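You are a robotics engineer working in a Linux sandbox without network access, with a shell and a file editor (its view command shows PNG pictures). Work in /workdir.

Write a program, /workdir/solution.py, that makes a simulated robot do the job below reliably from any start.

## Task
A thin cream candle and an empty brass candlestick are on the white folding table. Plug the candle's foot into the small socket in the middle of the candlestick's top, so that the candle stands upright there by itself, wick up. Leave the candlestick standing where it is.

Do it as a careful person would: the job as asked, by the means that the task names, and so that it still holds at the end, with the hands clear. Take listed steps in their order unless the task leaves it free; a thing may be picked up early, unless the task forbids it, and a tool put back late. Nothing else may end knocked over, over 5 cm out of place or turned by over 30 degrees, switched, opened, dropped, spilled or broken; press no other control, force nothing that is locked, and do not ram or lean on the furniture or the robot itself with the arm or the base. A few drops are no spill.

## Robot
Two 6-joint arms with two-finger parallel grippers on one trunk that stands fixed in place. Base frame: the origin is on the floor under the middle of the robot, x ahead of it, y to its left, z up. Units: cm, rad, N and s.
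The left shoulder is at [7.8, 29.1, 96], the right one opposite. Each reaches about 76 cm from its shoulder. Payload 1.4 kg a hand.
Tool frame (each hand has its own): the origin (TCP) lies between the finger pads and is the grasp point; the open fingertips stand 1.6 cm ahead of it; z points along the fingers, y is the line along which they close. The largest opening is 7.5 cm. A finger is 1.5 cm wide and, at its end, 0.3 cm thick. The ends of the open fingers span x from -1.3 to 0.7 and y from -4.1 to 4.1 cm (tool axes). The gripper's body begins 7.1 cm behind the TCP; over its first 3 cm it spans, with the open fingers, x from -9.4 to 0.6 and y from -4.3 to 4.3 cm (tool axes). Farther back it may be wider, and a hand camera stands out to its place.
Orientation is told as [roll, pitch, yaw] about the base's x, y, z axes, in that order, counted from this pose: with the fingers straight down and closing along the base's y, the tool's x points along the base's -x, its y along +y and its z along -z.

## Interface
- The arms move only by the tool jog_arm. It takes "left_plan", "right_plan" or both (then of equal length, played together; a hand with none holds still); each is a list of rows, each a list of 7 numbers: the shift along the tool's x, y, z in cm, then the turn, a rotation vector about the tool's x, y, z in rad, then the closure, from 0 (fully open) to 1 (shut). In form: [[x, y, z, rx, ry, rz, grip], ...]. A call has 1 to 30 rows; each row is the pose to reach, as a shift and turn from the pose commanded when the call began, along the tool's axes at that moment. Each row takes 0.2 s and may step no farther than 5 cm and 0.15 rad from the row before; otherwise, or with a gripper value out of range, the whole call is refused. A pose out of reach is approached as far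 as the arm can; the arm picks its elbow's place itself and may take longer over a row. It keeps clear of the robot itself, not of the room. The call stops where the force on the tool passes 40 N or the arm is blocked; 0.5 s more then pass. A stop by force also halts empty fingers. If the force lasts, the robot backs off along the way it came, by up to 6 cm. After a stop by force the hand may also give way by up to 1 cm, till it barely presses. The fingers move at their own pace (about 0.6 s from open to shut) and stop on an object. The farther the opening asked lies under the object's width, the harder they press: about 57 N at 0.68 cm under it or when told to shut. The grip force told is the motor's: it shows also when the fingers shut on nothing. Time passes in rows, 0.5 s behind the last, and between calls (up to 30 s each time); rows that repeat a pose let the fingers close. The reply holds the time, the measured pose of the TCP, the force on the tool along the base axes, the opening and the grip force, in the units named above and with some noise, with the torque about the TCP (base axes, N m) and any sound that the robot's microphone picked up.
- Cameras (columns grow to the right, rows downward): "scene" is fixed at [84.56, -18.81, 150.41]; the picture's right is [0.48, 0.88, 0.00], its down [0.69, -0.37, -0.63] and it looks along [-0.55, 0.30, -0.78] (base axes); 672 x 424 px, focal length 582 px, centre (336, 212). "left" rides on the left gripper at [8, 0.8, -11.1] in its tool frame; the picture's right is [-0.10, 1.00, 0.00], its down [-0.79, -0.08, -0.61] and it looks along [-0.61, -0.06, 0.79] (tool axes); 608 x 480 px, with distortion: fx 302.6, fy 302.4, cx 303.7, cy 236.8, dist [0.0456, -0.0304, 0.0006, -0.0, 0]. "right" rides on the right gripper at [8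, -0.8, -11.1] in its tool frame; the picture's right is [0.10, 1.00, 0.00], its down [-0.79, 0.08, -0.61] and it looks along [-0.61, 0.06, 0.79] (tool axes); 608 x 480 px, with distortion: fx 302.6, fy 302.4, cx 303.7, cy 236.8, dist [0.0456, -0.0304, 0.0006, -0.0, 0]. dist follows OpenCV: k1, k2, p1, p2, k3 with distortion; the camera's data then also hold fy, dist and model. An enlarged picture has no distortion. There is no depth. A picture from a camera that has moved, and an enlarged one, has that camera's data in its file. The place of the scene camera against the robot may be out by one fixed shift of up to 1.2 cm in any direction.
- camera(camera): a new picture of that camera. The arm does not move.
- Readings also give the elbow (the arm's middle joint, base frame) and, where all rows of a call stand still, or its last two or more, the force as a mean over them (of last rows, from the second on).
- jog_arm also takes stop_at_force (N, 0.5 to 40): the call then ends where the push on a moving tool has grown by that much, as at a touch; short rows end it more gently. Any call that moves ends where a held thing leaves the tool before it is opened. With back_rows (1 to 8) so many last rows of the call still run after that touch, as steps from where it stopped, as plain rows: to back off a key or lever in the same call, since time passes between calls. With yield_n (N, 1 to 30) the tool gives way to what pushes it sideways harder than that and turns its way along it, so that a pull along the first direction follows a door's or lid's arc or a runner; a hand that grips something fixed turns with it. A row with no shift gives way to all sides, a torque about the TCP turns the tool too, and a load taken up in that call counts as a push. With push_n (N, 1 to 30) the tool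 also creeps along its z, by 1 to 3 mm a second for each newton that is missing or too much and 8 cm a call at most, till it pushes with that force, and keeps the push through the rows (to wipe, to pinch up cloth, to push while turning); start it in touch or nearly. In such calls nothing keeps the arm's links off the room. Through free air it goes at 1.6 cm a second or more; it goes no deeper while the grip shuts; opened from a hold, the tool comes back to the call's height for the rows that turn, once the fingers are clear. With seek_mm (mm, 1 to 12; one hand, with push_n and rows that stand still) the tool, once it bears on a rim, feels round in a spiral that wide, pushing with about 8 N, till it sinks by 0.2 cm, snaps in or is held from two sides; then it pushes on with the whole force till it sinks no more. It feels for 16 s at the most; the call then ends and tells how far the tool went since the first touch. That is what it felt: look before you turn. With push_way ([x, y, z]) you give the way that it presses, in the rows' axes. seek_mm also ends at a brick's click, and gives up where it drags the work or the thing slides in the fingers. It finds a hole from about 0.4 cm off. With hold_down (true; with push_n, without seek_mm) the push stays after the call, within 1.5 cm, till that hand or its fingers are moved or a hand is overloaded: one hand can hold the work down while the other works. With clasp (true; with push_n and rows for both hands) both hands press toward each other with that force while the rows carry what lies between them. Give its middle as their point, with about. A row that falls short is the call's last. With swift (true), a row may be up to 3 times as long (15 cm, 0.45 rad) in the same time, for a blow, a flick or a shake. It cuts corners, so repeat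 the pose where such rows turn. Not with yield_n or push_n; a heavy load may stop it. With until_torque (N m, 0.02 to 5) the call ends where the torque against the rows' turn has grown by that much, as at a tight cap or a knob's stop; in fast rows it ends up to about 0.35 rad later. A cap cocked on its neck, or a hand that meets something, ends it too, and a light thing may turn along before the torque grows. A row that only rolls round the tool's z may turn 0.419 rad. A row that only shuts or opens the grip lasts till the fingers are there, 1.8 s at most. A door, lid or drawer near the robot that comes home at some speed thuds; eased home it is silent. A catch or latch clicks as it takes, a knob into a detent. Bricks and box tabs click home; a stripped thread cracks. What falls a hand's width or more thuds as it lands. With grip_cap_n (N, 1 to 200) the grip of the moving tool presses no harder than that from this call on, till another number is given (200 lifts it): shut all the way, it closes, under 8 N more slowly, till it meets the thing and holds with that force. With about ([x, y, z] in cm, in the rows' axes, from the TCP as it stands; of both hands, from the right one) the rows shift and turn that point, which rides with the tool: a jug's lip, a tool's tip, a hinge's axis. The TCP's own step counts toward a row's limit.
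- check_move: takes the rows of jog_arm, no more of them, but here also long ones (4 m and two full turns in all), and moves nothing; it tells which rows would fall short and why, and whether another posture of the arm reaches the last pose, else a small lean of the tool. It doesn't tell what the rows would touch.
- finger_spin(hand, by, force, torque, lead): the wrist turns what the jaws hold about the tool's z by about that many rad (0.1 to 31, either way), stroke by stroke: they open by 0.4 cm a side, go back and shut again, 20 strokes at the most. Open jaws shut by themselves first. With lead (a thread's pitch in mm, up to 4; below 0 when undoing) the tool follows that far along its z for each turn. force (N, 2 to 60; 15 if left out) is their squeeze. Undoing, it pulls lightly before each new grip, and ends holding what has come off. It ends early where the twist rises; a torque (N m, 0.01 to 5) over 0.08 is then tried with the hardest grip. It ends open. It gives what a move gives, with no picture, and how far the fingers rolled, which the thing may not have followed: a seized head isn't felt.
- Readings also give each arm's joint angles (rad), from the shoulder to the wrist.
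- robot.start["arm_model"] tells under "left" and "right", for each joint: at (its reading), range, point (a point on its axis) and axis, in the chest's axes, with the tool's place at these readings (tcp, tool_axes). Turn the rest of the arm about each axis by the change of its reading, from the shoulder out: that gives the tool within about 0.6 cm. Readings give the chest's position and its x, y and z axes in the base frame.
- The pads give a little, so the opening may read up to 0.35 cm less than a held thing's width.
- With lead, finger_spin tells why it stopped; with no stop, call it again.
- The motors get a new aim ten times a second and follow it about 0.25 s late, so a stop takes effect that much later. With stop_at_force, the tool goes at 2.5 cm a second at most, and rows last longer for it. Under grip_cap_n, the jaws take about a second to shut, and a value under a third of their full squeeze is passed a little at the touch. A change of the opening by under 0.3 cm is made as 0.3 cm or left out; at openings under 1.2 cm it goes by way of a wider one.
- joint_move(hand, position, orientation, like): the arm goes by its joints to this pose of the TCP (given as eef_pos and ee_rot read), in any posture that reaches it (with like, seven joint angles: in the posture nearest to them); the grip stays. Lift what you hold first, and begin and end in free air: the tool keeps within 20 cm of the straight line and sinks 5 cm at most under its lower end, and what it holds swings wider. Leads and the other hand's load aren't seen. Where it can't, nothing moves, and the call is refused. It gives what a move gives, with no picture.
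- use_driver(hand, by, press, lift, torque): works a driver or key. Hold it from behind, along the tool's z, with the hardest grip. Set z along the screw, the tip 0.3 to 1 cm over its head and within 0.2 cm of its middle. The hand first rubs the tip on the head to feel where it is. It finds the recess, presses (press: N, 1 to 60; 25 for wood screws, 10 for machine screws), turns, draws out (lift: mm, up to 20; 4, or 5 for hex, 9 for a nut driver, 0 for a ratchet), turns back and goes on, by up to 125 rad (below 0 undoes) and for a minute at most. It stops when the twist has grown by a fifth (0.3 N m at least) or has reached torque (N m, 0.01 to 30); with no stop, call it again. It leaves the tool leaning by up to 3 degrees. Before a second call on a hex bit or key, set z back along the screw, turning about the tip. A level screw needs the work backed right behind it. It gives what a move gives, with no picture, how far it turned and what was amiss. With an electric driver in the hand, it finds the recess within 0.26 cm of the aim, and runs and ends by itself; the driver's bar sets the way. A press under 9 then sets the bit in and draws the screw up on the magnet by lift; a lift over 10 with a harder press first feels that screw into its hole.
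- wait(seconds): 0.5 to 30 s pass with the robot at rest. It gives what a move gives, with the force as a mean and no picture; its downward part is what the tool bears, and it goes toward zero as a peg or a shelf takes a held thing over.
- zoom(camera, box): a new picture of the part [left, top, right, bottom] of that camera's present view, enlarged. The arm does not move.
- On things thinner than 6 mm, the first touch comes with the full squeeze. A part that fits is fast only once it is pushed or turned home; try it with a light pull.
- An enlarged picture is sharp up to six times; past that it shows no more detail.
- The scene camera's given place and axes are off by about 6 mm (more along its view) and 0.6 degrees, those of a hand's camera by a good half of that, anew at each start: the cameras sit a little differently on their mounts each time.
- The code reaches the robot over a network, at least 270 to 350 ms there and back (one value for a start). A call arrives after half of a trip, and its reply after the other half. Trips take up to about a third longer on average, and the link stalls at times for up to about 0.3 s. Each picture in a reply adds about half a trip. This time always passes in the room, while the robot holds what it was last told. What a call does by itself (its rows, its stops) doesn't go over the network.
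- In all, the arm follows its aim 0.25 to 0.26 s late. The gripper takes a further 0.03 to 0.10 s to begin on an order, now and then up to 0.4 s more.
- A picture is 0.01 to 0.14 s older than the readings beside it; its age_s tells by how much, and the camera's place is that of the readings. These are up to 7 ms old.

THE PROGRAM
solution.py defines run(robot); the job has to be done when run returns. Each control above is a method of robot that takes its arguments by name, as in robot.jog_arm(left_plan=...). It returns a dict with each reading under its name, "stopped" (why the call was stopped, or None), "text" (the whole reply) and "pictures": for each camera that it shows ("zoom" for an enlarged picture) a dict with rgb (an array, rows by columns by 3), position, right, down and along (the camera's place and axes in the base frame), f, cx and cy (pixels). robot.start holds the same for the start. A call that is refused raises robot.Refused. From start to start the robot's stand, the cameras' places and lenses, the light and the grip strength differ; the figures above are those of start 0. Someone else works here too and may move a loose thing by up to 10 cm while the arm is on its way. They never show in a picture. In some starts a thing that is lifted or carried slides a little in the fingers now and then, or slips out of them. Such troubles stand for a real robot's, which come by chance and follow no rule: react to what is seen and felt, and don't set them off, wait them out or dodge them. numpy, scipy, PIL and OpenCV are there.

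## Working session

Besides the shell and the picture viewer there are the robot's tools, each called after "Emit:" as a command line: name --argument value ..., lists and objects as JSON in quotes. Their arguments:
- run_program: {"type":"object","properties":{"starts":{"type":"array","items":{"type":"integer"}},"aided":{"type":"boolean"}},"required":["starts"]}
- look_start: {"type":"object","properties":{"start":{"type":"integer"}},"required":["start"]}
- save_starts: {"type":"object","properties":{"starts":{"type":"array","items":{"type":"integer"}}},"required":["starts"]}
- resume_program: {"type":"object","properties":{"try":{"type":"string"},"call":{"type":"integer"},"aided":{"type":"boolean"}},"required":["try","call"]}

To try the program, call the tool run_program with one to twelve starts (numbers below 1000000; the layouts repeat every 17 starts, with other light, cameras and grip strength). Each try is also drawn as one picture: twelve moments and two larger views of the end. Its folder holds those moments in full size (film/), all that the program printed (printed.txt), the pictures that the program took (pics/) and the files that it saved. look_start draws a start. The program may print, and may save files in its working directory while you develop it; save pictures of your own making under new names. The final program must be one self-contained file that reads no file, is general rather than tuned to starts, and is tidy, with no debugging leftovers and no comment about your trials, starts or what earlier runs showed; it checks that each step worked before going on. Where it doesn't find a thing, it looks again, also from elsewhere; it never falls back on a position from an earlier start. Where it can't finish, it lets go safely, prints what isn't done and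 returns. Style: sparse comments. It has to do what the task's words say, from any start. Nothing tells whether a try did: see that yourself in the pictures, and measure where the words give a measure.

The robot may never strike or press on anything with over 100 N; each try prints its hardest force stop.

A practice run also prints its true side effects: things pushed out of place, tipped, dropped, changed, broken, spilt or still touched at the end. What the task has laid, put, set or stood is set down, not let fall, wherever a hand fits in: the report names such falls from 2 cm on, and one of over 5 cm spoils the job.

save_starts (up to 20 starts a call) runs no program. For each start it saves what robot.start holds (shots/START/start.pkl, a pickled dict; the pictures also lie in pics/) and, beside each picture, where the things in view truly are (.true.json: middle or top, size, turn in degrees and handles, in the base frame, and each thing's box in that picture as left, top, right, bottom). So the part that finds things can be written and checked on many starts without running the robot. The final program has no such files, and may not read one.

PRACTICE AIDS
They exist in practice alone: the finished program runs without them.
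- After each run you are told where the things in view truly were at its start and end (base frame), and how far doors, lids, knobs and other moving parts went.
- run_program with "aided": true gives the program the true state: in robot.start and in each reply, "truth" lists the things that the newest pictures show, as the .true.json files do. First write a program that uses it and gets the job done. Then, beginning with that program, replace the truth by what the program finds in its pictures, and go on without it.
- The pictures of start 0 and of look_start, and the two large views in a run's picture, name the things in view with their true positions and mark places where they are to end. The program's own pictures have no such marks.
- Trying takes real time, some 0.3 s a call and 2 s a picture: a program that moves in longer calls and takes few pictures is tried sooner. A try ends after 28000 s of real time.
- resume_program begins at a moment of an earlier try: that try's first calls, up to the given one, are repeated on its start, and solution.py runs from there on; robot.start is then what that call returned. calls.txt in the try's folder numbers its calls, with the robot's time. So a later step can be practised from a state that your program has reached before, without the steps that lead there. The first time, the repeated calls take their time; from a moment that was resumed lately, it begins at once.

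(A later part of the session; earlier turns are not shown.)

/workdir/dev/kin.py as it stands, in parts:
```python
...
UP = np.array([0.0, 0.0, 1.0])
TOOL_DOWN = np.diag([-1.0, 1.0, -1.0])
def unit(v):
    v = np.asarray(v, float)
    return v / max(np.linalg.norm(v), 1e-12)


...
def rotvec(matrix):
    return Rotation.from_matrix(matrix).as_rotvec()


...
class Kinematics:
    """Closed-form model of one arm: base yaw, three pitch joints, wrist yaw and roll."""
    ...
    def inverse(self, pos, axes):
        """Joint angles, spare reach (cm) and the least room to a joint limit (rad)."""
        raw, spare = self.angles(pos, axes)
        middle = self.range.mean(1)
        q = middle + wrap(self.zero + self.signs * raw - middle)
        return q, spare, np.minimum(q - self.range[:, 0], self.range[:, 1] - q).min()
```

```bash
cd /workdir/dev && cat > t_reach.py <<'EOF'
import pickle, numpy as np
from kin import *
np.set_printoptions(precision=2,suppress=True,linewidth=200)
d=pickle.load(open(f'../shots/0/start.pkl','rb'))
K={h:Kinematics(d['arm_model'][h],np.array(d['chest position'])) for h in ('left','right')}
def grasp(foot,beta,phi,flip=1):
    foot=unit(foot); side=np.cross(foot,UP)
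    n=-UP*np.cos(phi)+side*np.sin(phi)
    z=n*np.cos(beta)+foot*np.sin(beta)
    x=flip*(foot*np.cos(beta)-n*np.sin(beta))
    return np.column_stack([x,np.cross(z,x),z])
D=np.pi/180
for c in [(55,-5.8),(60,-5.8),(60,-.8),(65,-5.8)]:
  print('candle',c,'right; rows beta -15..45, cols phi 0,10,20,30,40: spare/limit')
  for b in (-15,0,15,30):
    row=[]
    for ph in (0,10,20,30,40):
        R=grasp([0,1,0],b*D,ph*D)
        q,sp,lim=K['right'].inverse(np.array([c[0],c[1]-2,77.])-R[:,2]*1.0,R)
        row.append(f'{sp:5.1f}/{lim:5.2f}')
    print('   ',b,*row)
for s in [(62,8),(67,8),(67,13),(72,8)]:
  for h in K:
    row=[]
    for b in (0,10,20,30,45):
        az=np.arctan2(s[1]-K[h].base[1],s[0]-K[h].base[0])
        o=np.array([np.cos(az),np.sin(az),0])
        z=o*np.cos(b*D)-UP*np.sin(b*D); x=-UP*np.cos(b*D)-o*np.sin(b*D)
        R=np.column_stack([x,np.cross(z,x),z])
        q,sp,lim=K[h].inverse(np.array([s[0],s[1],97.])-z,R)
        row.append(f'{sp:5.1f}/{lim:5.2f}')
    print(s,h,*row)
EOF
python3 t_reach.py
```

```text
candle (55, -5.8) right; rows beta -15..45, cols phi 0,10,20,30,40: spare/limit
    -15  -1.5/-0.03   2.4/ 0.01   6.4/-0.01  10.1/-0.01  13.5/-0.00
    0   1.1/ 0.14   5.2/ 0.12   9.2/ 0.12  13.0/ 0.12  16.5/ 0.14
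    15   3.2/ 0.21   7.1/ 0.21  10.9/ 0.21  14.5/ 0.22  17.6/ 0.24
    30   4.5/ 0.27   8.0/ 0.26  11.3/ 0.27  14.4/ 0.28  16.9/ 0.30
candle (60, -5.8) right; rows beta -15..45, cols phi 0,10,20,30,40: spare/limit
    -15  -6.0/-0.01  -2.0/ 0.06   2.0/ 0.04   5.9/ 0.04   9.4/ 0.05
    0  -3.5/ 0.10   0.6/ 0.16   4.6/ 0.15   8.5/ 0.16  11.9/ 0.18
    15  -1.7/ 0.19   2.3/ 0.23   6.1/ 0.23   9.7/ 0.24  12.8/ 0.26
    30  -0.5/ 0.21   3.0/ 0.28   6.4/ 0.29   9.4/ 0.30  12.1/ 0.32
candle (60, -0.8) right; rows beta -15..45, cols phi 0,10,20,30,40: spare/limit
    -15  -8.2/-0.03  -4.3/-0.03  -0.5/-0.05   3.1/-0.05   6.5/-0.04
    0  -5.3/ 0.09  -1.3/ 0.07   2.6/ 0.07   6.3/ 0.08   9.7/ 0.10
    15  -2.9/ 0.15   0.9/ 0.14   4.6/ 0.15   8.1/ 0.16  11.1/ 0.19
    30  -1.2/ 0.19   2.2/ 0.19   5.4/ 0.20   8.4/ 0.21  10.9/ 0.24
candle (65, -5.8) right; rows beta -15..45, cols phi 0,10,20,30,40: spare/limit
    -15 -10.6/ 0.00  -6.5/ 0.09  -2.4/ 0.08   1.5/ 0.08   5.1/ 0.10
    0  -8.3/ 0.10  -4.1/ 0.18  -0.0/ 0.18   3.9/ 0.19   7.3/ 0.21
    15  -6.6/ 0.19  -2.6/ 0.21   1.2/ 0.26   4.8/ 0.27   8.0/ 0.28
    30  -5.5/ 0.21  -2.0/ 0.21   1.4/ 0.31   4.5/ 0.32   7.1/ 0.33
(62, 8) left  18.1/ 0.57  16.0/ 0.91  13.0/ 1.26   9.2/ 1.42   2.9/ 0.87
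(62, 8) right  10.6/ 0.76   8.7/ 1.09   5.9/ 1.17   2.3/ 0.80  -3.9/ 0.21
(67, 8) left  13.4/ 0.68  11.5/ 1.02   8.6/ 1.37   4.9/ 1.09  -1.3/ 0.21
(67, 8) right   6.5/ 0.90   4.6/ 1.06   1.9/ 0.74  -1.7/ 0.21  -7.8/ 0.21
(67, 13) left  14.9/ 0.64  13.0/ 0.98  10.0/ 1.33   6.3/ 1.21   0.1/ 0.30
(67, 13) right   3.7/ 0.97   1.9/ 0.75  -0.8/ 0.21  -4.3/ 0.21 -10.4/ 0.21
(72, 8) left   8.8/ 0.82   6.9/ 1.15   4.1/ 1.00   0.5/ 0.49  -5.7/ 0.21
(72, 8) right   2.2/ 0.79   0.4/ 0.47  -2.3/ 0.21  -5.7/ 0.21 -11.8/ 0.21
```

```bash
cd /workdir/dev && cat > logw.py <<'EOF'


class Logged:
    def __init__(self, robot):
        import pickle
        self._r, self._n, self._p = robot, 0, pickle
        self.start, self.Refused = robot.start, robot.Refused
        self._save("start", {}, robot.start)

    def _save(self, name, kw, reply):
        with open("log.pkl", "ab") as f:
            self._p.dump((name, kw, reply), f)

    def __getattr__(self, name):
        def call(**kw):
            reply = getattr(self._r, name)(**kw)
            self._save(name, kw, reply)
            return reply
        return call
EOF
cat > e1.py <<'EOF'

D=np.pi/180
def pose(r,h):
    return np.array(r[h+'_eef_pos']), Rotation.from_euler('xyz',r[h+'_ee_rot']).as_matrix()@TOOL_DOWN
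def grasp(foot,beta,phi,flip=1):
    foot=unit(foot); side=np.cross(foot,UP)
    n=-UP*np.cos(phi)+side*np.sin(phi)
    z=n*np.cos(beta)+foot*np.sin(beta)
    x=flip*(foot*np.cos(beta)-n*np.sin(beta))
    return np.column_stack([x,np.cross(z,x),z])
def proj(c,p):
    v=np.array(p)-c['position']
    return np.array([c['cx']+c['f']*(v@c['right'])/(v@c['along']),c['cy']+c['f']*(v@c['down'])/(v@c['along'])])
def run(robot):
    robot=Logged(robot)
    r=robot.start
    T={t['name']:t for t in r['truth']['things']} if isinstance(r['truth'],dict) else {t['name']:t for t in r['truth']}
    print(r['truth'])
    C=np.array(T['wax candle']['centre']); S=np.array(T['brass candlestick']['centre'])
    cmd={h:pose(r,h) for h in ('left','right')}
    def go(h,p,R,grip=0,**kw):
        p0,R0=cmd[h]
        d=R0.T@(p-p0); w=rotvec(R0.T@R)
        n=int(max(np.linalg.norm(d)/2.5,np.linalg.norm(w)/0.12))+1
        rows=[[*(d*i/n),*(w*i/n),grip] for i in range(1,n+1)]
        r=robot.jog_arm(**{h+'_plan':[[float(x) for x in w] for w in rows]},**kw)
        cmd[h]=(p,R)
        pm,Rm=pose(r,h)
        print(h,'t',r['t'],'err',(pm-p).round(2),(rotvec(Rm@R.T)/D).round(2),r[h+'_force'],r['stopped'],list(r['pictures']))
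        return r
    def zoom(cam,c,p,k):
        u,v=proj(c,p); H,W=c['rgb'].shape[:2]
        z=robot.zoom(camera=cam,box=[float(u-W/k/2),float(v-H/k/2),float(u+W/k/2),float(v+H/k/2)])
        print(z['text'][:300],{a:(b if a!='rgb' else b.shape) for a,b in z['pictures']['zoom'].items()})
    sc=r['pictures']['scene']
    zoom('scene',sc,C,6); zoom('scene',sc,S+[0,0,6],6); zoom('scene',sc,S,3)
    R=grasp([0,1,0],15*D,15*D)
    r=go('right',C+[0,-2,0]-R[:,2]*10,R)
    print(r['text'])
    r=robot.camera(camera='right')
    r=go('right',C+[0,-2,0]-R[:,2]*5,R)
    r=robot.camera(camera='right')
    zoom('right',r['pictures']['right'],C,2)
    az=np.arctan2(S[1]-30,S[0]-6); b=20*D
    o=np.array([np.cos(az),np.sin(az),0])
    z=o*np.cos(b)-UP*np.sin(b); x=-UP*np.cos(b)-o*np.sin(b)
    R=np.column_stack([x,np.cross(z,x),z])
    r=go('left',S+[0,0,16]-o*12,R)
    r=go('left',S+[0,0,16],R)
    r=robot.camera(camera='left')
    zoom('left',r['pictures']['left'],S+[0,0,7],4)
    r=robot.camera(camera='scene')
EOF
cat kin.py logw.py e1.py > ../solution.py
```

```text
(no output)
```

Emit:
run_program --starts '[1]' --aided true

```text
start 1: the program crashed; ended at 14 s after 12 calls; force stops 0; side effects: none; picture: runs/002_start1/film.png
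truly, at the start (base frame, cm): wax candle middle [60.0, -5.8, 77.0], turned 0.0 degrees; brass candlestick middle [67.0, 8.0, 83.3], turned 0.0 degrees
truly, at the end (base frame, cm): wax candle middle [60.0, -5.8, 77.0], turned 0.0 degrees; brass candlestick middle [67.0, 8.0, 83.3], turned 0.0 degrees
 f, cx and cy of its own {'position': array([ 99.23, -24.66, 140.53]), 'right': array([0.4502, 0.8929, 0.    ]), 'down': array([ 0.5716, -0.2882, -0.7682]), 'along': array([-0.686 ,  0.3459, -0.6402]), 'f': 1747.4, 'cx': -29.4, 'cy': -190.5, 'age_s': 0.105, 'rgb': (424, 672, 3)}
right t 5.2 err [-0.13  0.1   0.29] [-0.09 -0.08  0.53] [-9.7, -2.1, -0.4] None []
t: 5.2
left_eef_pos: [28.95, 16.54, 102.81]
left_ee_rot: [-0.007, 0.003, 0.002]
left_force: [0.3, 0.2, 0.1]
left_torque: [-0.01, -0.04, 0.02]
left_opening: 7.51
left_gripper_force: 0.0
left_joint angles: [0.454, 0.141, 0.0, 1.484, 1.518, 1.564, 0.454]
left_elbow: [11.09, 27.5, 122.09]
right_eef_pos: [57.37, -10.29, 86.62]
right_ee_rot: [0.272, 0.251, -1.492]
right_force: [-9.7, -2.1, -0.4]
right_torque: [0.02, 0.0, 0.08]
right_opening: 7.51
right_gripper_force: 0.2
right_joint angles: [0.23, 0.853, 0.0, 1.168, 0.808, 1.374, 1.787]
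right_elbow: [27.3, -25.0, 113.41]
right joints allow a turn about the tool's z of: [0.175, -3.84]
chest position: [-0.02, 0.01, 96.0]
chest axes: [[1.0, 0.0, 0.0], [0.0, 1.0, 0.0], [0.0, 0.0, 1.0]]
right t 7.2 err [ 0.   -0.15  0.56] [ 0.14 -0.12  0.23] [-4.6, -1.3, 0.4] None []
2.02 times; it has an f, cx and cy of its own {'position': array([54.58, -4.36, 94.34]), 'right': array([0.9553, 0.0955, 0.2797]), 'down': array([-0.0229, -0.9195,  0.3922]), 'along': array([ 0.2947, -0.3811, -0.8763]), 'f': 611.2, 'cx': 299.0, 'cy': 434.5, 'age_s': 0.029, 'rgb': (480, 608, 3)}
left t 11.3 err [-0.14 -0.03  0.71] [-0.39 -0.18  0.18] [-1.0, -0.8, 3.4] None []
left t 13.2 err [-0.13 -0.07  0.4 ] [-0.43 -0.17  0.18] [-8.6, 2.9, -1.7] None []
Traceback (most recent call last):
  File "solution.py", line 153, in run
    zoom('left',r['pictures']['left'],S+[0,0,7],4)
    ~~~~^^^^^^^^^^^^^^^^^^^^^^^^^^^^^^^^^^^^^^^^^^
  File "solution.py", line 135, in zoom
    z=robot.zoom(camera=cam,box=[float(u-W/k/2),float(v-H/k/2),float(u+W/k/2),float(v+H/k/2)])
  File "solution.py", line 99, in call
    reply = getattr(self._r, name)(**kw)
Refused: -83.39490540028328 is not a number from 0 to 480
```

```bash
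cd /workdir; ls runs/002_start1 runs/002_start1/*/; cat runs/002_start1/calls.txt | cut -c1-200; head -c 1500 runs/002_start1/printed.txt
cat > dev/util.py <<'EOF'
import pickle, numpy as np, cv2, glob
def load(run):
    path=glob.glob(f'/workdir/runs/{run}*/log.pkl')[0]
    out=[]
    with open(path,'rb') as f:
        while True:
            try: out.append(pickle.load(f))
            except EOFError: return out
def pics(run):
    return [(i,n if n!='zoom' else kw['camera']+'Z',p,r) for i,(c,kw,r) in enumerate(load(run)) for n,p in (r.get('pictures') or {}).items()]
def sheet(ims,path,cols=3,scale=1.0,labels=None):
    H=max(i.shape[0] for i in ims);W=max(i.shape[1] for i in ims)
    rows=(len(ims)+cols-1)//cols
    out=np.zeros((rows*H,cols*W,3),np.uint8)
    for k,i in enumerate(ims):
        if i.ndim==2: i=np.dstack([i]*3)
        i=np.ascontiguousarray(np.clip(i,0,255).astype(np.uint8)[:,:,::-1])
        if labels: cv2.putText(i,str(labels[k]),(4,int(16/scale)),0,0.55/scale,(0,160,0),int(np.ceil(1.5/scale)))
        out[k//cols*H:k//cols*H+i.shape[0],k%cols*W:k%cols*W+i.shape[1]]=i
    if scale!=1: out=cv2.resize(out,None,fx=scale,fy=scale,interpolation=cv2.INTER_AREA)
    cv2.imwrite('/workdir/pics/'+path,out)
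EOF
cd dev; python3 -c "
from util import *
P=pics('002')[3:]
sheet([p[2]['rgb'] for p in P],'a.png',labels=[p[:2] for p in P])"
```

```text
runs/002_start1:
calls.txt
film
film.png
log.pkl
pics
printed.txt
solution.py

runs/002_start1/film/:
00_0s.png
01_0s.png
02_5s.png
03_5s.png
04_5s.png
05_5s.png
06_11s.png
07_11s.png
08_11s.png
09_11s.png
10_14s.png
11_14s.png

runs/002_start1/pics/:
000_left.json
000_left.png
000_right.json
000_right.png
000_scene.json
000_scene.png
001_zoom.json
001_zoom.png
002_zoom.json
002_zoom.png
003_zoom.json
003_zoom.png
006_right.json
006_right.png
008_right.json
008_right.png
009_zoom.json
009_zoom.png
013_left.json
013_left.png
1 0.2 s zoom
2 0.8 s zoom
3 1.3 s zoom
4 5.2 s jog_arm
5 5.6 s camera
6 7.2 s jog_arm
7 7.6 s camera
8 8.1 s zoom
9 11.3 s jog_arm
10 13.2 s jog_arm
11 13.5 s camera
[{'name': 'wax candle', 'centre': [60.0, -5.8, 77.0], 'size': [2.0, 2.0, 9.5], 'yaw': 0.0, 'tilt': 90, 'foot_top_z': [76.0, 78.0]}, {'name': 'brass candlestick', 'centre': [67.0, 8.0, 83.3], 'size': [7.2, 7.2, 14.7], 'yaw': 0.0, 'tilt': 0, 'foot_top_z': [76.0, 90.7]}]
6.00 times; it has an f, cx and cy of its own {'position': array([ 99.23, -24.66, 140.53]), 'right': array([0.4502, 0.8929, 0.    ]), 'down': array([ 0.5716, -0.2882, -0.7682]), 'along': array([-0.686 ,  0.3459, -0.6402]), 'f': 3493.1, 'cx': 375.0, 'cy': -775.4, 'age_s': 0.063, 'rgb': (424, 672, 3)}
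6.00 times; it has an f, cx and cy of its own {'position': array([ 99.23, -24.66, 140.53]), 'right': array([0.4502, 0.8929, 0.    ]), 'down': array([ 0.5716, -0.2882, -0.7682]), 'along': array([-0.686 ,  0.3459, -0.6402]), 'f': 3493.1, 'cx': -437.0, 'cy': -395.8, 'age_s': 0.118, 'rgb': (424, 672, 3)}
3.00 times; it has an f, cx and cy of its own {'position': array([ 99.23, -24.66, 140.53]), 'right': array([0.4502, 0.8929, 0.    ]), 'down': array([ 0.5716, -0.2882, -0.7682]), 'along': array([-0.686 ,  0.3459, -0.6402]), 'f': 1747.4, 'cx': -29.4, 'cy': -190.5, 'age_s': 0.105, 'rgb': (424, 672, 3)}
right t 5.2 err [-0.13  0.1   0.29] [-0.09 -0.08  0.53] [-9.7, -2.1, -0.4] None []
t: 5.2
left_eef_pos: [28.95, 16.54, 102.81]
left_ee_rot: [-0.007, 0.003, 0.002]
left_force: [0.3, 0.2, 0.1]
left_torque: [-0.01, -0.04, 0.02]
left_opening: 7.51
left_gripper_force: 0.0
left_joint angles: [0.454, 0.141, 0.0, 1.484, 1.518, 1.564,
```

View /workdir/pics/a.png

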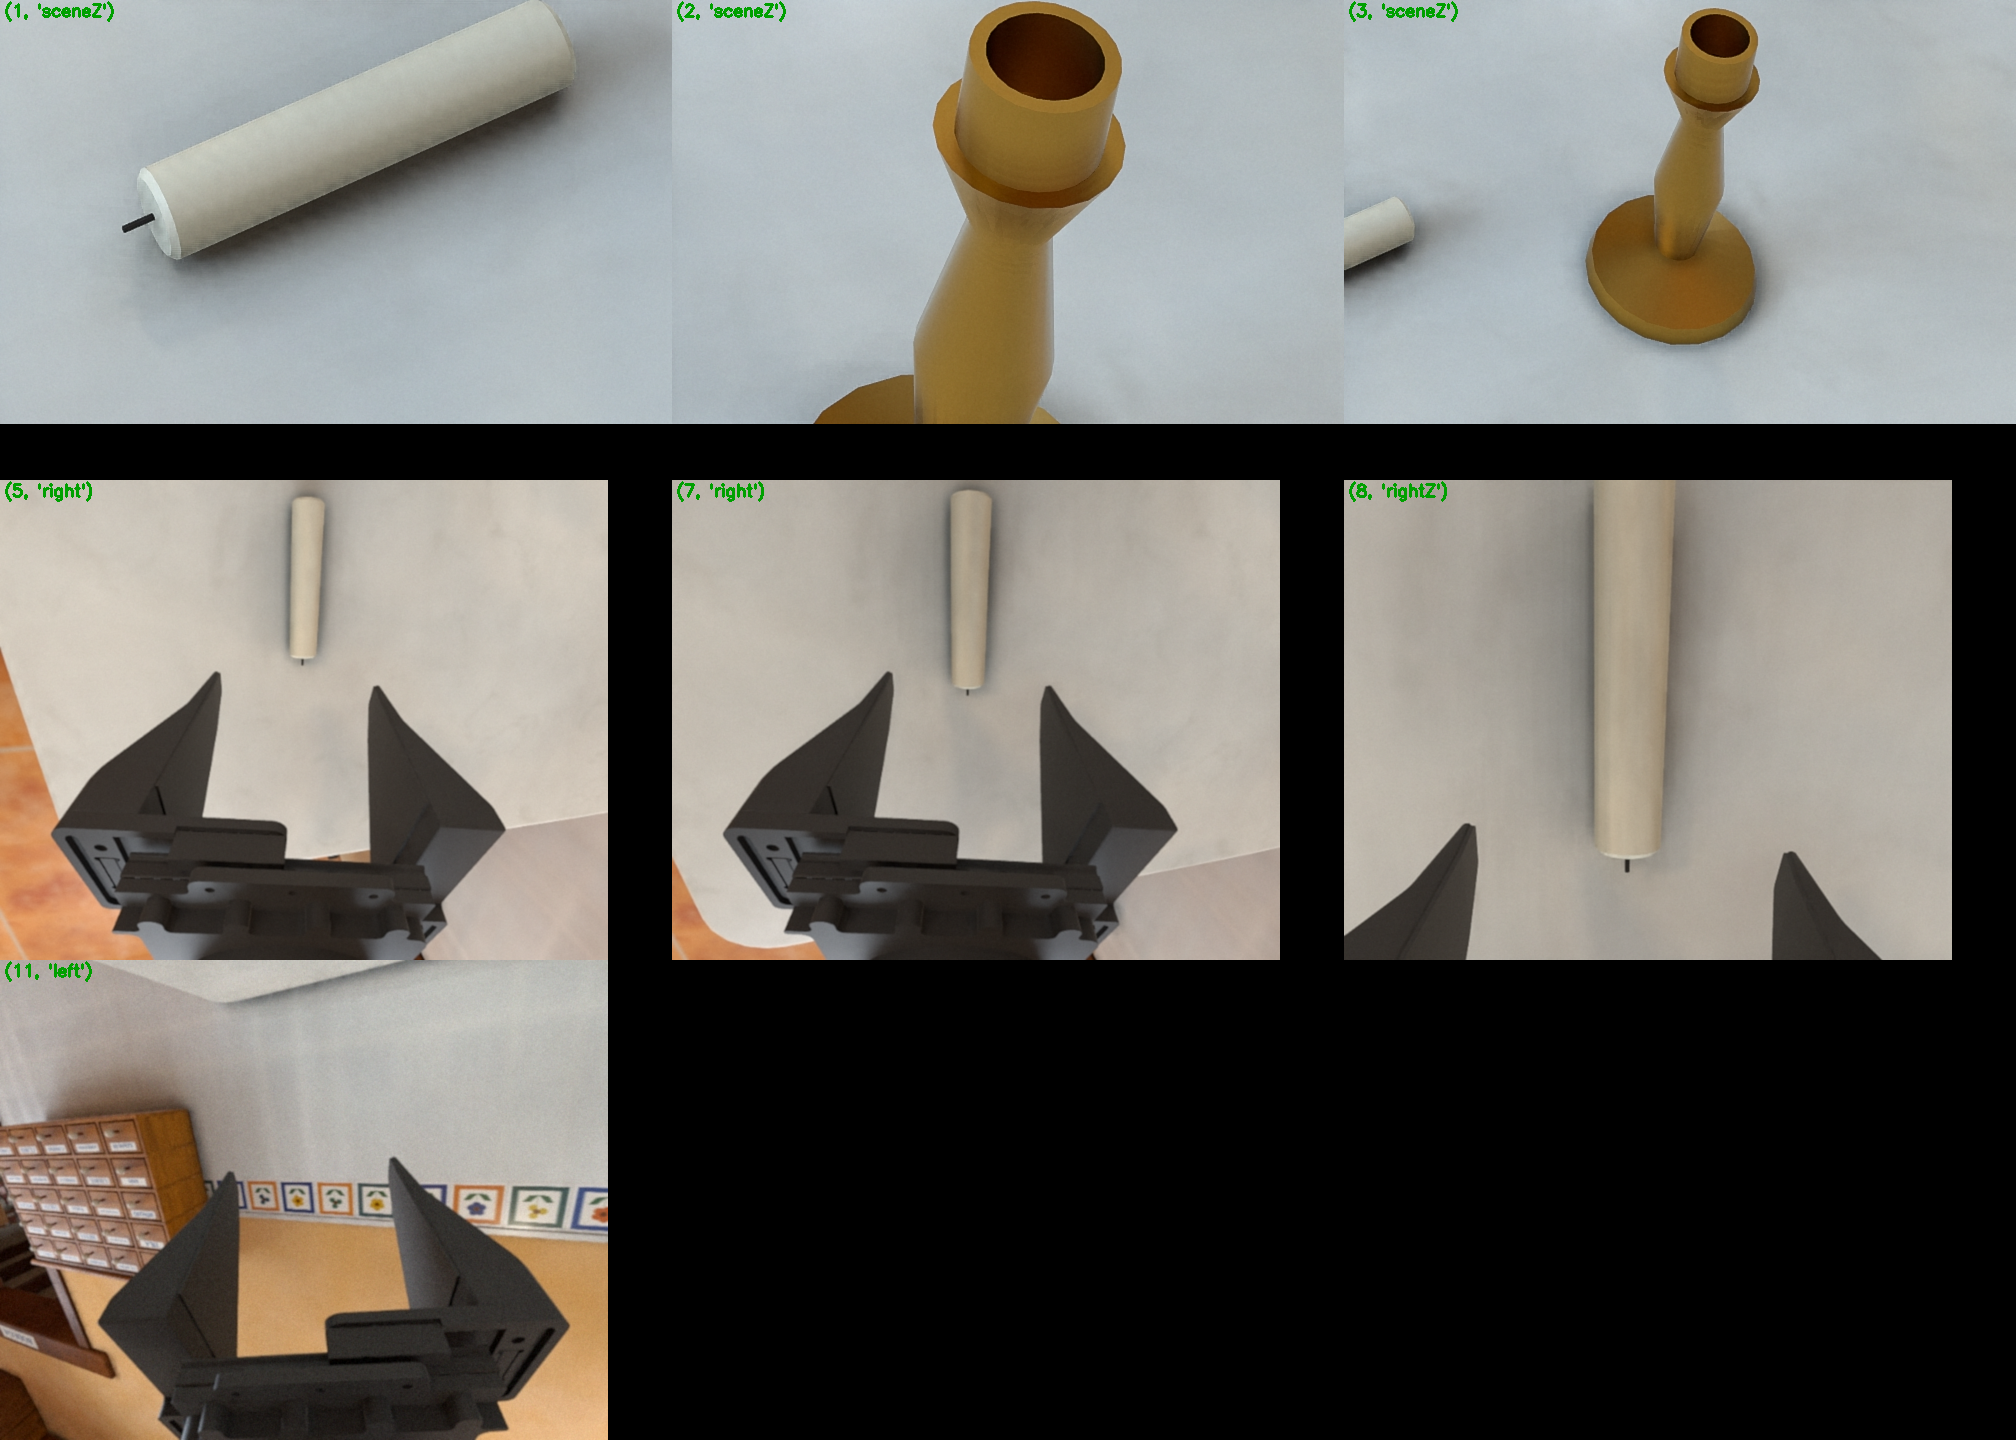

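```bash
cd /workdir/dev && cat > ecommon.py <<'EOF'

D=np.pi/180
def pose(r,h):
    return np.array(r[h+'_eef_pos']), Rotation.from_euler('xyz',r[h+'_ee_rot']).as_matrix()@TOOL_DOWN
def grasp(foot,beta,phi,flip=1):
    foot=unit(foot); side=np.cross(foot,UP)
    n=-UP*np.cos(phi)+side*np.sin(phi)
    z=n*np.cos(beta)+foot*np.sin(beta)
    x=flip*(foot*np.cos(beta)-n*np.sin(beta))
    return np.column_stack([x,np.cross(z,x),z])
def pitched(az,b):
    o=np.array([np.cos(az),np.sin(az),0])
    z=o*np.cos(b)-UP*np.sin(b); x=-UP*np.cos(b)-o*np.sin(b)
    return np.column_stack([x,np.cross(z,x),z])
def proj(c,p):
    v=np.array(p)-c['position']
    return np.array([c['cx']+c['f']*(v@c['right'])/(v@c['along']),c['cy']+c['f']*(v@c['down'])/(v@c['along'])])
class X:
    def __init__(s,robot):
        s.robot=Logged(robot); s.r=robot.start
        s.cmd={h:pose(s.r,h) for h in ('left','right')}; s.grip={'left':0,'right':0}
        s.cams=dict(s.r.get('pictures') or {})
        s.K={h:Kinematics(robot.start['arm_model'][h],np.array(robot.start['chest position'])) for h in s.cmd}
    def truth(s,r=None):
        T={t['name']:t for t in (r or s.r)['truth']}
        return T.get('wax candle'),T.get('brass candlestick')
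    def go(s,h,p,R,grip=None,step=2.5,hold=0,quiet=False,**kw):
        if grip is not None: s.grip[h]=grip
        p0,R0=s.cmd[h]
        d=R0.T@(p-p0); w=rotvec(R0.T@R)
        n=int(max(np.linalg.norm(d)/step,np.linalg.norm(w)/0.12))+1
        rows=[[*(d*i/n),*(w*i/n),s.grip[h]] for i in range(1,n+1)]
        rows+=[rows[-1]]*hold
        s.r=r=s.robot.jog_arm(**{h+'_plan':[[float(x) for x in w] for w in rows]},**kw)
        s.cmd[h]=(p,R)
        pm,Rm=pose(r,h)
        if not quiet: print(h,'t',r['t'],'err',(pm-p).round(2),(rotvec(Rm@R.T)/D).round(2),r[h+'_force'],r[h+'_opening'],r[h+'_gripper_force'],r['stopped'])
        return r
    def cam(s,c):
        s.r=s.robot.camera(camera=c); s.cams[c]=s.r['pictures'][c]; return s.r
    def zoom(s,cam,p,k):
        c=s.cams[cam]
        u,v=proj(c,p); H,W=c['rgb'].shape[:2]
        u=np.clip(u,W/k/2,W-W/k/2); v=np.clip(v,H/k/2,H-H/k/2)
        return s.robot.zoom(camera=cam,box=[float(max(0,u-W/k/2)),float(max(0,v-H/k/2)),float(min(W,u+W/k/2)),float(min(H,v+H/k/2))])
EOF
cat > e2.py <<'EOF'
def run(robot):
    x=X(robot)
    C,S=[np.array(t['centre']) for t in x.truth()]
    x.zoom('scene',C,5); x.zoom('scene',S+[0,0,7],6); x.zoom('scene',S,3)
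    for h in ('left','right'):
        p0,R0=x.cmd[h]
        b=x.K[h].base
        az=np.arctan2(S[1]-b[1],S[0]-b[0])
        for beta,dist,daz in ((80,32,0),(65,32,0),(50,30,0),(38,30,0),(38,30,-25),(38,30,25),(25,28,0),(50,30,0)):
            R=pitched(az+daz*D,beta*D)
            look=pitched(az+daz*D,(beta-37.6+21)*D)[:,2]
            p=S-look*dist-R@[8,0,-11.1]
            print(x.K[h].inverse(p,R)[1:],p.round(1))
            x.go(h,p,R)
            x.cam(h); x.zoom(h,S,1.6)
        x.go(h,p0,R0)
EOF
cat kin.py logw.py ecommon.py e2.py > ../solution.py
```

```text
(no output)
```

Emit:
run_program --starts '[0,13]' --aided true

```text
start 0: the program ran to its end; ended at 51 s after 53 calls; force stops 0; side effects: none; picture: runs/003_start0/film.png
truly, at the start (base frame, cm): wax candle middle [55.0, -5.8, 77.0], turned 0.0 degrees; brass candlestick middle [62.0, 8.0, 83.3], turned 0.0 degrees
truly, at the end (base frame, cm): wax candle middle [55.0, -5.8, 77.0], turned 0.0 degrees; brass candlestick middle [62.0, 8.0, 83.3], turned 0.0 degrees
 16.89] [3.5, -3.2, 2.5] 7.49 0.2 None
(np.float64(19.666124286690838), np.float64(1.0071877528208915)) [48.7 13.2 93.7]
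left t 11.3 err [-24.04   2.21   1.7 ] [ 1.18  7.67 16.75] [0.7, -2.4, 2.9] 7.49 0.1 None
(np.float64(15.464655420022446), np.float64(0.9997541613052163)) [52.2 18.3 93.7]
left t 13.9 err [-26.54   0.41   1.54] [ 2.54  7.3  28.5 ] [0.4, -1.7, 0.3] 7.49 0.2 None
(np.float64(15.464638211862557), np.float64(0.9997494244773368)) [47.8  7.1 93.7]
left t 17.3 err [-21.23   1.68   1.28] [ 1.46  7.62 19.65] [-0.7, 4.5, -1.4] 7.49 0.1 None
(np.float64(26.31466596053381), np.float64(0.696644854059322)) [48.7 13.2 89.9]
left t 20.5 err [-23.62   1.46   1.5 ] [ 1.51  7.07 20.25] [-0.9, -3.7, 2.0] 7.49 0.0 None
(np.float64(11.036450330053057), np.float64(1.0232065498792096)) [51.  12.3 96.5]
left t 23.3 err [-22.74   2.42   0.81] [ 1.54  6.98 20.32] [-3.0, 1.3, -3.1] 7.49 0.0 None
left t 26.7 err [-14.35  -3.65   0.37] [ 0.99 -6.88 12.6 ] [1.5, 1.8, -2.1] 7.49 0.1 None
(np.float64(-16.99110099079509), np.float64(-0.08614547591586974)) [ 58.3   5.5 102.4]
right t 28.0 err [-29.73 -13.78   0.35] [ -2.67   8.5  -30.43] [-1.1, -0.7, -0.4] 7.49 0.1 None
(np.float64(-5.953002768300735), np.float64(0.1294576297147596)) [ 54.3   2.8 100.6]
right t 30.9 err [-30.4  -11.22   0.86] [ -2.97   9.05 -29.92] [4.0, 5.2, 3.9] 7.49 0.1 None
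(np.float64(4.516674330660308), np.float64(0.8560143827325846)) [52.3  1.4 96.5]
right t 33.5 err [-31.62 -10.14   1.41] [ -3.12   8.98 -29.93] [1.9, 2.5, 2.6] 7.49 0.1 None
(np.float64(12.980561673754387), np.float64(1.3641460441346673)) [50.2 -0.  93.7]
right t 36.0 err [-32.32  -8.91   1.68] [ -2.64   8.75 -29.95] [0.1, 3.0, 1.6] 7.49 0.0 None
(np.float64(8.99416183466733), np.float64(1.0300313397713805)) [47.9  5.7 93.7]
right t 38.6 err [-29.49 -11.08   1.71] [ -1.8    8.35 -21.71] [-0.1, -4.1, -2.9] 7.49 0.0 None
(np.float64(8.995174401159531), np.float64(1.0299507609468674)) [54.7 -4.2 93.7]
right t 42.0 err [-34.32 -10.08   1.48] [ -2.83   8.12 -32.92] [-0.8, 1.8, -0.6] 7.49 0.0 None
(np.float64(19.11267172243265), np.float64(1.0347392099383739)) [50.2 -0.  89.9]
right t 45.0 err [-31.89  -8.65   1.37] [ -3.     8.7  -32.24] [3.0, -4.5, -1.9] 7.49 0.0 None
(np.float64(4.516674330660308), np.float64(0.8560143827325846)) [52.3  1.4 96.5]
right t 47.9 err [-30.49  -9.8    1.  ] [ -2.53   8.04 -32.65] [-1.4, -2.0, -2.6] 7.49 0.0 None
right t 51.0 err [-15.88   2.96  -0.67] [ -2.74 -14.37 -13.43] [2.7, -3.7, -3.3] 7.49 0.1 None

start 13: the program ran to its end; ended at 52 s after 53 calls; force stops 0; side effects: none; picture: runs/003_start13/film.png
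truly, at the start (base frame, cm): wax candle middle [60.0, -0.8, 77.0], turned 0.0 degrees; brass candlestick middle [67.0, 13.0, 83.3], turned 0.0 degrees
truly, at the end (base frame, cm): wax candle middle [60.0, -0.8, 77.0], turned 0.0 degrees; brass candlestick middle [67.0, 13.0, 83.3], turned 0.0 degrees
 [ 0.79  7.91 11.98] [2.7, -0.9, 2.7] 7.5 0.1 None
(np.float64(16.920280878411752), np.float64(1.1467257295288733)) [53.3 16.8 93.7]
left t 10.8 err [-27.5   -0.56   1.41] [ 0.65  7.84 12.07] [2.3, 1.5, 0.7] 7.5 0.1 None
(np.float64(12.814810176139218), np.float64(1.0137522300905102)) [56.2 22.3 93.7]
left t 13.3 err [-29.35  -1.82   1.27] [ 0.95  7.41 19.59] [0.8, -1.4, 2.0] 7.5 0.1 None
(np.float64(12.811162996304198), np.float64(1.0135791443138271)) [52.9 10.7 93.7]
left t 16.9 err [-25.38  -1.98   1.14] [ 0.78  7.52 19.67] [-0.5, 5.4, -1.9] 7.5 0.0 None
(np.float64(23.32692021802265), np.float64(0.8323368786829057)) [53.3 16.8 89.9]
left t 19.7 err [-27.71  -2.54   1.47] [ 1.24  7.02 19.95] [0.6, 0.4, -1.1] 7.5 0.1 None
(np.float64(8.358467144823841), np.float64(0.9702758098714568)) [55.7 16.2 96.5]
left t 22.4 err [-26.96  -1.58   0.92] [ 0.7   6.88 19.56] [-4.4, 2.2, -4.2] 7.5 0.1 None
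left t 25.9 err [-15.48  -7.19   0.42] [ 1.27 -7.66 13.81] [-0.1, 1.7, -2.3] 7.5 0.0 None
(np.float64(-23.26916076213911), np.float64(-0.04392246454812487)) [ 63.3  10.4 102.4]
right t 28.4 err [-14.92 -25.35  -8.24] [ -2.01   5.7  -21.7 ] [4.5, 1.4, 3.2] 7.5 0.1 None
(np.float64(-12.105779155535373), np.float64(0.18349629022662728)) [ 59.4   7.6 100.6]
right t 31.2 err [-16.64 -23.97  -9.31] [ -3.04   8.32 -21.61] [4.1, 0.5, -2.0] 7.5 0.1 None
(np.float64(-1.751656343366399), np.float64(0.20569032013294408)) [57.4  6.2 96.5]
right t 33.7 err [-16.63 -22.87  -7.96] [ -2.08   6.66 -21.37] [5.9, 1.5, 0.7] 7.5 0.1 None
(np.float64(6.556243387690927), np.float64(1.2250318330852545)) [55.3  4.8 93.7]
right t 36.1 err [-17.48 -22.05  -7.64] [ -2.24   6.61 -21.43] [3.0, 1.0, -0.2] 7.5 0.0 None
(np.float64(2.7349886347339094), np.float64(0.8598619403455121)) [53.  10.5 93.7]
right t 38.9 err [-15.34 -21.82  -7.65] [ -1.92   6.53 -21.45] [-2.6, -5.1, -0.1] 7.5 0.0 None
(np.float64(2.7333948357921614), np.float64(0.8596695849838993)) [59.9  0.6 93.7]
right t 42.4 err [-19.4  -23.4   -7.89] [ -2.02   5.94 -22.08] [-0.4, 1.3, -0.2] 7.5 0.1 None
(np.float64(12.333950220294831), np.float64(1.2137646341714456)) [55.3  4.8 89.9]
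right t 45.3 err [-17.76 -22.21  -7.35] [ -2.28   6.14 -21.24] [1.4, -1.6, 3.2] 7.5 0.1 None
(np.float64(-1.751656343366399), np.float64(0.20569032013294408)) [57.4  6.2 96.5]
right t 48.0 err [-17.05 -22.85  -7.89] [ -2.31   5.92 -21.63] [-2.5, 0.4, -1.2] 7.5 0.0 None
right t 51.8 err [-13.53   0.02  -1.7 ] [  1.42 -14.84  -4.17] [3.4, 2.3, 0.7] 7.5 0.0 None
```

```bash
cd /workdir/dev && head -5 ../runs/003_start0/printed.txt; python3 -c "
from util import *
L=load('003_start0')
print(L[4][2]['text']); print([k for k in L[4][2]])"
python3 - <<'EOF'
import re
s=open('e2.py').read()
s=s.replace("((80,32,0),(65,32,0),(50,30,0),(38,30,0),(38,30,-25),(38,30,25),(25,28,0),(50,30,0))","((50,38,0),(62,42,0),(50,34,0),(38,30,0),(38,32,-25),(38,32,25),(25,28,0),(15,34,0),(50,38,0))")
s=s.replace("print(x.K[h].inverse(p,R)[1:],p.round(1))","if x.K[h].inverse(p,R)[1]<1.5 or x.K[h].inverse(p,R)[2]<0.05: continue")
s=s.replace("x.go(h,p,R)","x.go(h,p,R,quiet=True)")
open('e2.py','w').write(s)
EOF
cat kin.py logw.py ecommon.py e2.py > ../solution.py
```

```text
(np.float64(-10.366452859350453), np.float64(-0.14039542665227356)) [ 57.8   9.7 102.4]
left t 3.4 err [-22.58   4.72   0.17] [ 1.22  7.13 17.08] [-8.4, 2.4, -5.4] 7.49 0.1 None
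(np.float64(0.4662948472134758), np.float64(0.19527327253162308)) [ 53.3  11.4 100.6]
left t 6.2 err [-22.89   3.44   0.8 ] [ 1.54  7.87 16.73] [4.0, -1.7, 3.2] 7.49 0.1 None
(np.float64(11.036450330053057), np.float64(1.0232065498792096)) [51.  12.3 96.5]
t: 3.4
left_eef_pos: [35.21, 14.37, 102.54]
left_ee_rot: [-0.007, -0.049, -0.075]
left_force: [-8.4, 2.4, -5.4]
left_torque: [-0.04, -0.04, 0.06]
left_opening: 7.49
left_gripper_force: 0.1
left_joint angles: [0.449, 0.37, 0.0, 1.196, 1.529, 1.581, 0.374]
left_elbow: [16.41, 25.0, 120.6]
left hand out of reach, approached as far as the arm can: row 3 (row 3: joint 4 at its end (1 is at the shoulder); short by 1.3 cm and 0.017 rad)
right_eef_pos: [25.53, -9.86, 102.78]
right_ee_rot: [-0.005, -0.003, 0.006]
right_force: [0.3, -0.1, -0.2]
right_torque: [0.0, -0.01, -0.01]
right_opening: 7.49
right_gripper_force: 0.0
right_joint angles: [0.703, 0.173, 0.0, 1.445, 1.524, 1.578, 0.698]
right_elbow: [10.99, -25.79, 122.02]
left joints allow a turn about the tool's z of: [2.443, -1.745]
chest position: [0.02, -0.01, 95.98]
chest axes: [[1.0, 0.0, 0.0], [0.0, 1.0, 0.0], [0.0, 0.0, 1.0]]
['stopped', 'text', 't', 'left_eef_pos', 'left_ee_rot', 'left_force', 'left_torque', 'left_opening', 'left_gripper_force', 'left_joint angles', 'left_elbow', 'left hand out of reach, approached as far as the arm can', 'right_eef_pos', 'right_ee_rot', 'right_force', 'right_torque', 'right_opening', 'right_gripper_force', 'right_joint angles', 'right_elbow', "left joints allow a turn about the tool's z of", 'chest position', 'chest axes', 'truth', 'pictures']
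```

Emit:
run_program --starts '[0,14,7]' --aided true

```text
start 0: the program ran to its end; ended at 61 s after 56 calls; force stops 0; side effects: none; picture: runs/004_start0/film.png
truly, at the start (base frame, cm): wax candle middle [55.0, -5.8, 77.0], turned 0.0 degrees; brass candlestick middle [62.0, 8.0, 83.3], turned 0.0 degrees
truly, at the end (base frame, cm): wax candle middle [55.0, -5.8, 77.0], turned 0.0 degrees; brass candlestick middle [62.0, 8.0, 83.3], turned 0.0 degrees
left t 32.5 err [0.06 0.12 0.01] [ 0.11 -0.4   0.  ] [-4.1, 4.2, -2.6] 7.49 0.1 None
right t 60.9 err [ 0.29  0.07 -0.18] [-0.63 -0.58  0.17] [4.9, 3.2, 3.5] 7.49 0.1 None

start 14: the program ran to its end; ended at 49 s after 44 calls; force stops 0; side effects: none; picture: runs/004_start14/film.png
truly, at the start (base frame, cm): wax candle middle [65.0, -5.8, 77.0], turned 0.0 degrees; brass candlestick middle [72.0, 8.0, 83.3], turned 0.0 degrees
truly, at the end (base frame, cm): wax candle middle [65.0, -5.8, 77.0], turned 0.0 degrees; brass candlestick middle [72.0, 8.0, 83.3], turned 0.0 degrees
left t 28.5 err [ 0.42 -0.03 -0.2 ] [ 0.06 -0.29 -0.23] [2.9, -1.2, 2.2] 7.51 0.0 None
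right t 48.7 err [ 0.08 -0.19 -0.01] [-0.34 -0.52  0.17] [2.0, 1.7, 1.2] 7.51 0.1 None

start 7: the program ran to its end; ended at 50 s after 50 calls; force stops 0; side effects: none; picture: runs/004_start7/film.png
truly, at the start (base frame, cm): wax candle middle [60.0, -0.8, 77.0], turned 0.0 degrees; brass candlestick middle [67.0, 13.0, 83.3], turned 0.0 degrees
truly, at the end (base frame, cm): wax candle middle [60.0, -0.8, 77.0], turned 0.0 degrees; brass candlestick middle [67.0, 13.0, 83.3], turned 0.0 degrees
left t 25.7 err [ 0.38 -0.09 -0.16] [0.34 0.11 0.11] [6.8, -1.0, 3.6] 7.49 0.0 None
right t 49.6 err [ 0.44  0.08 -0.09] [-0.29 -0.23  0.23] [4.2, 3.4, 2.1] 7.49 0.1 None
```

```bash
cd /workdir/dev; python3 -c "
from util import *
P=pics('004_start14')[3:]
P=P[:3]+[p for p in P[3:] if 'Z' in p[1]][:9]
sheet([p[2]['rgb'] for p in P],'a.png',cols=4,scale=0.7,labels=[p[:2] for p in P])"
```

```text
(no output)
```

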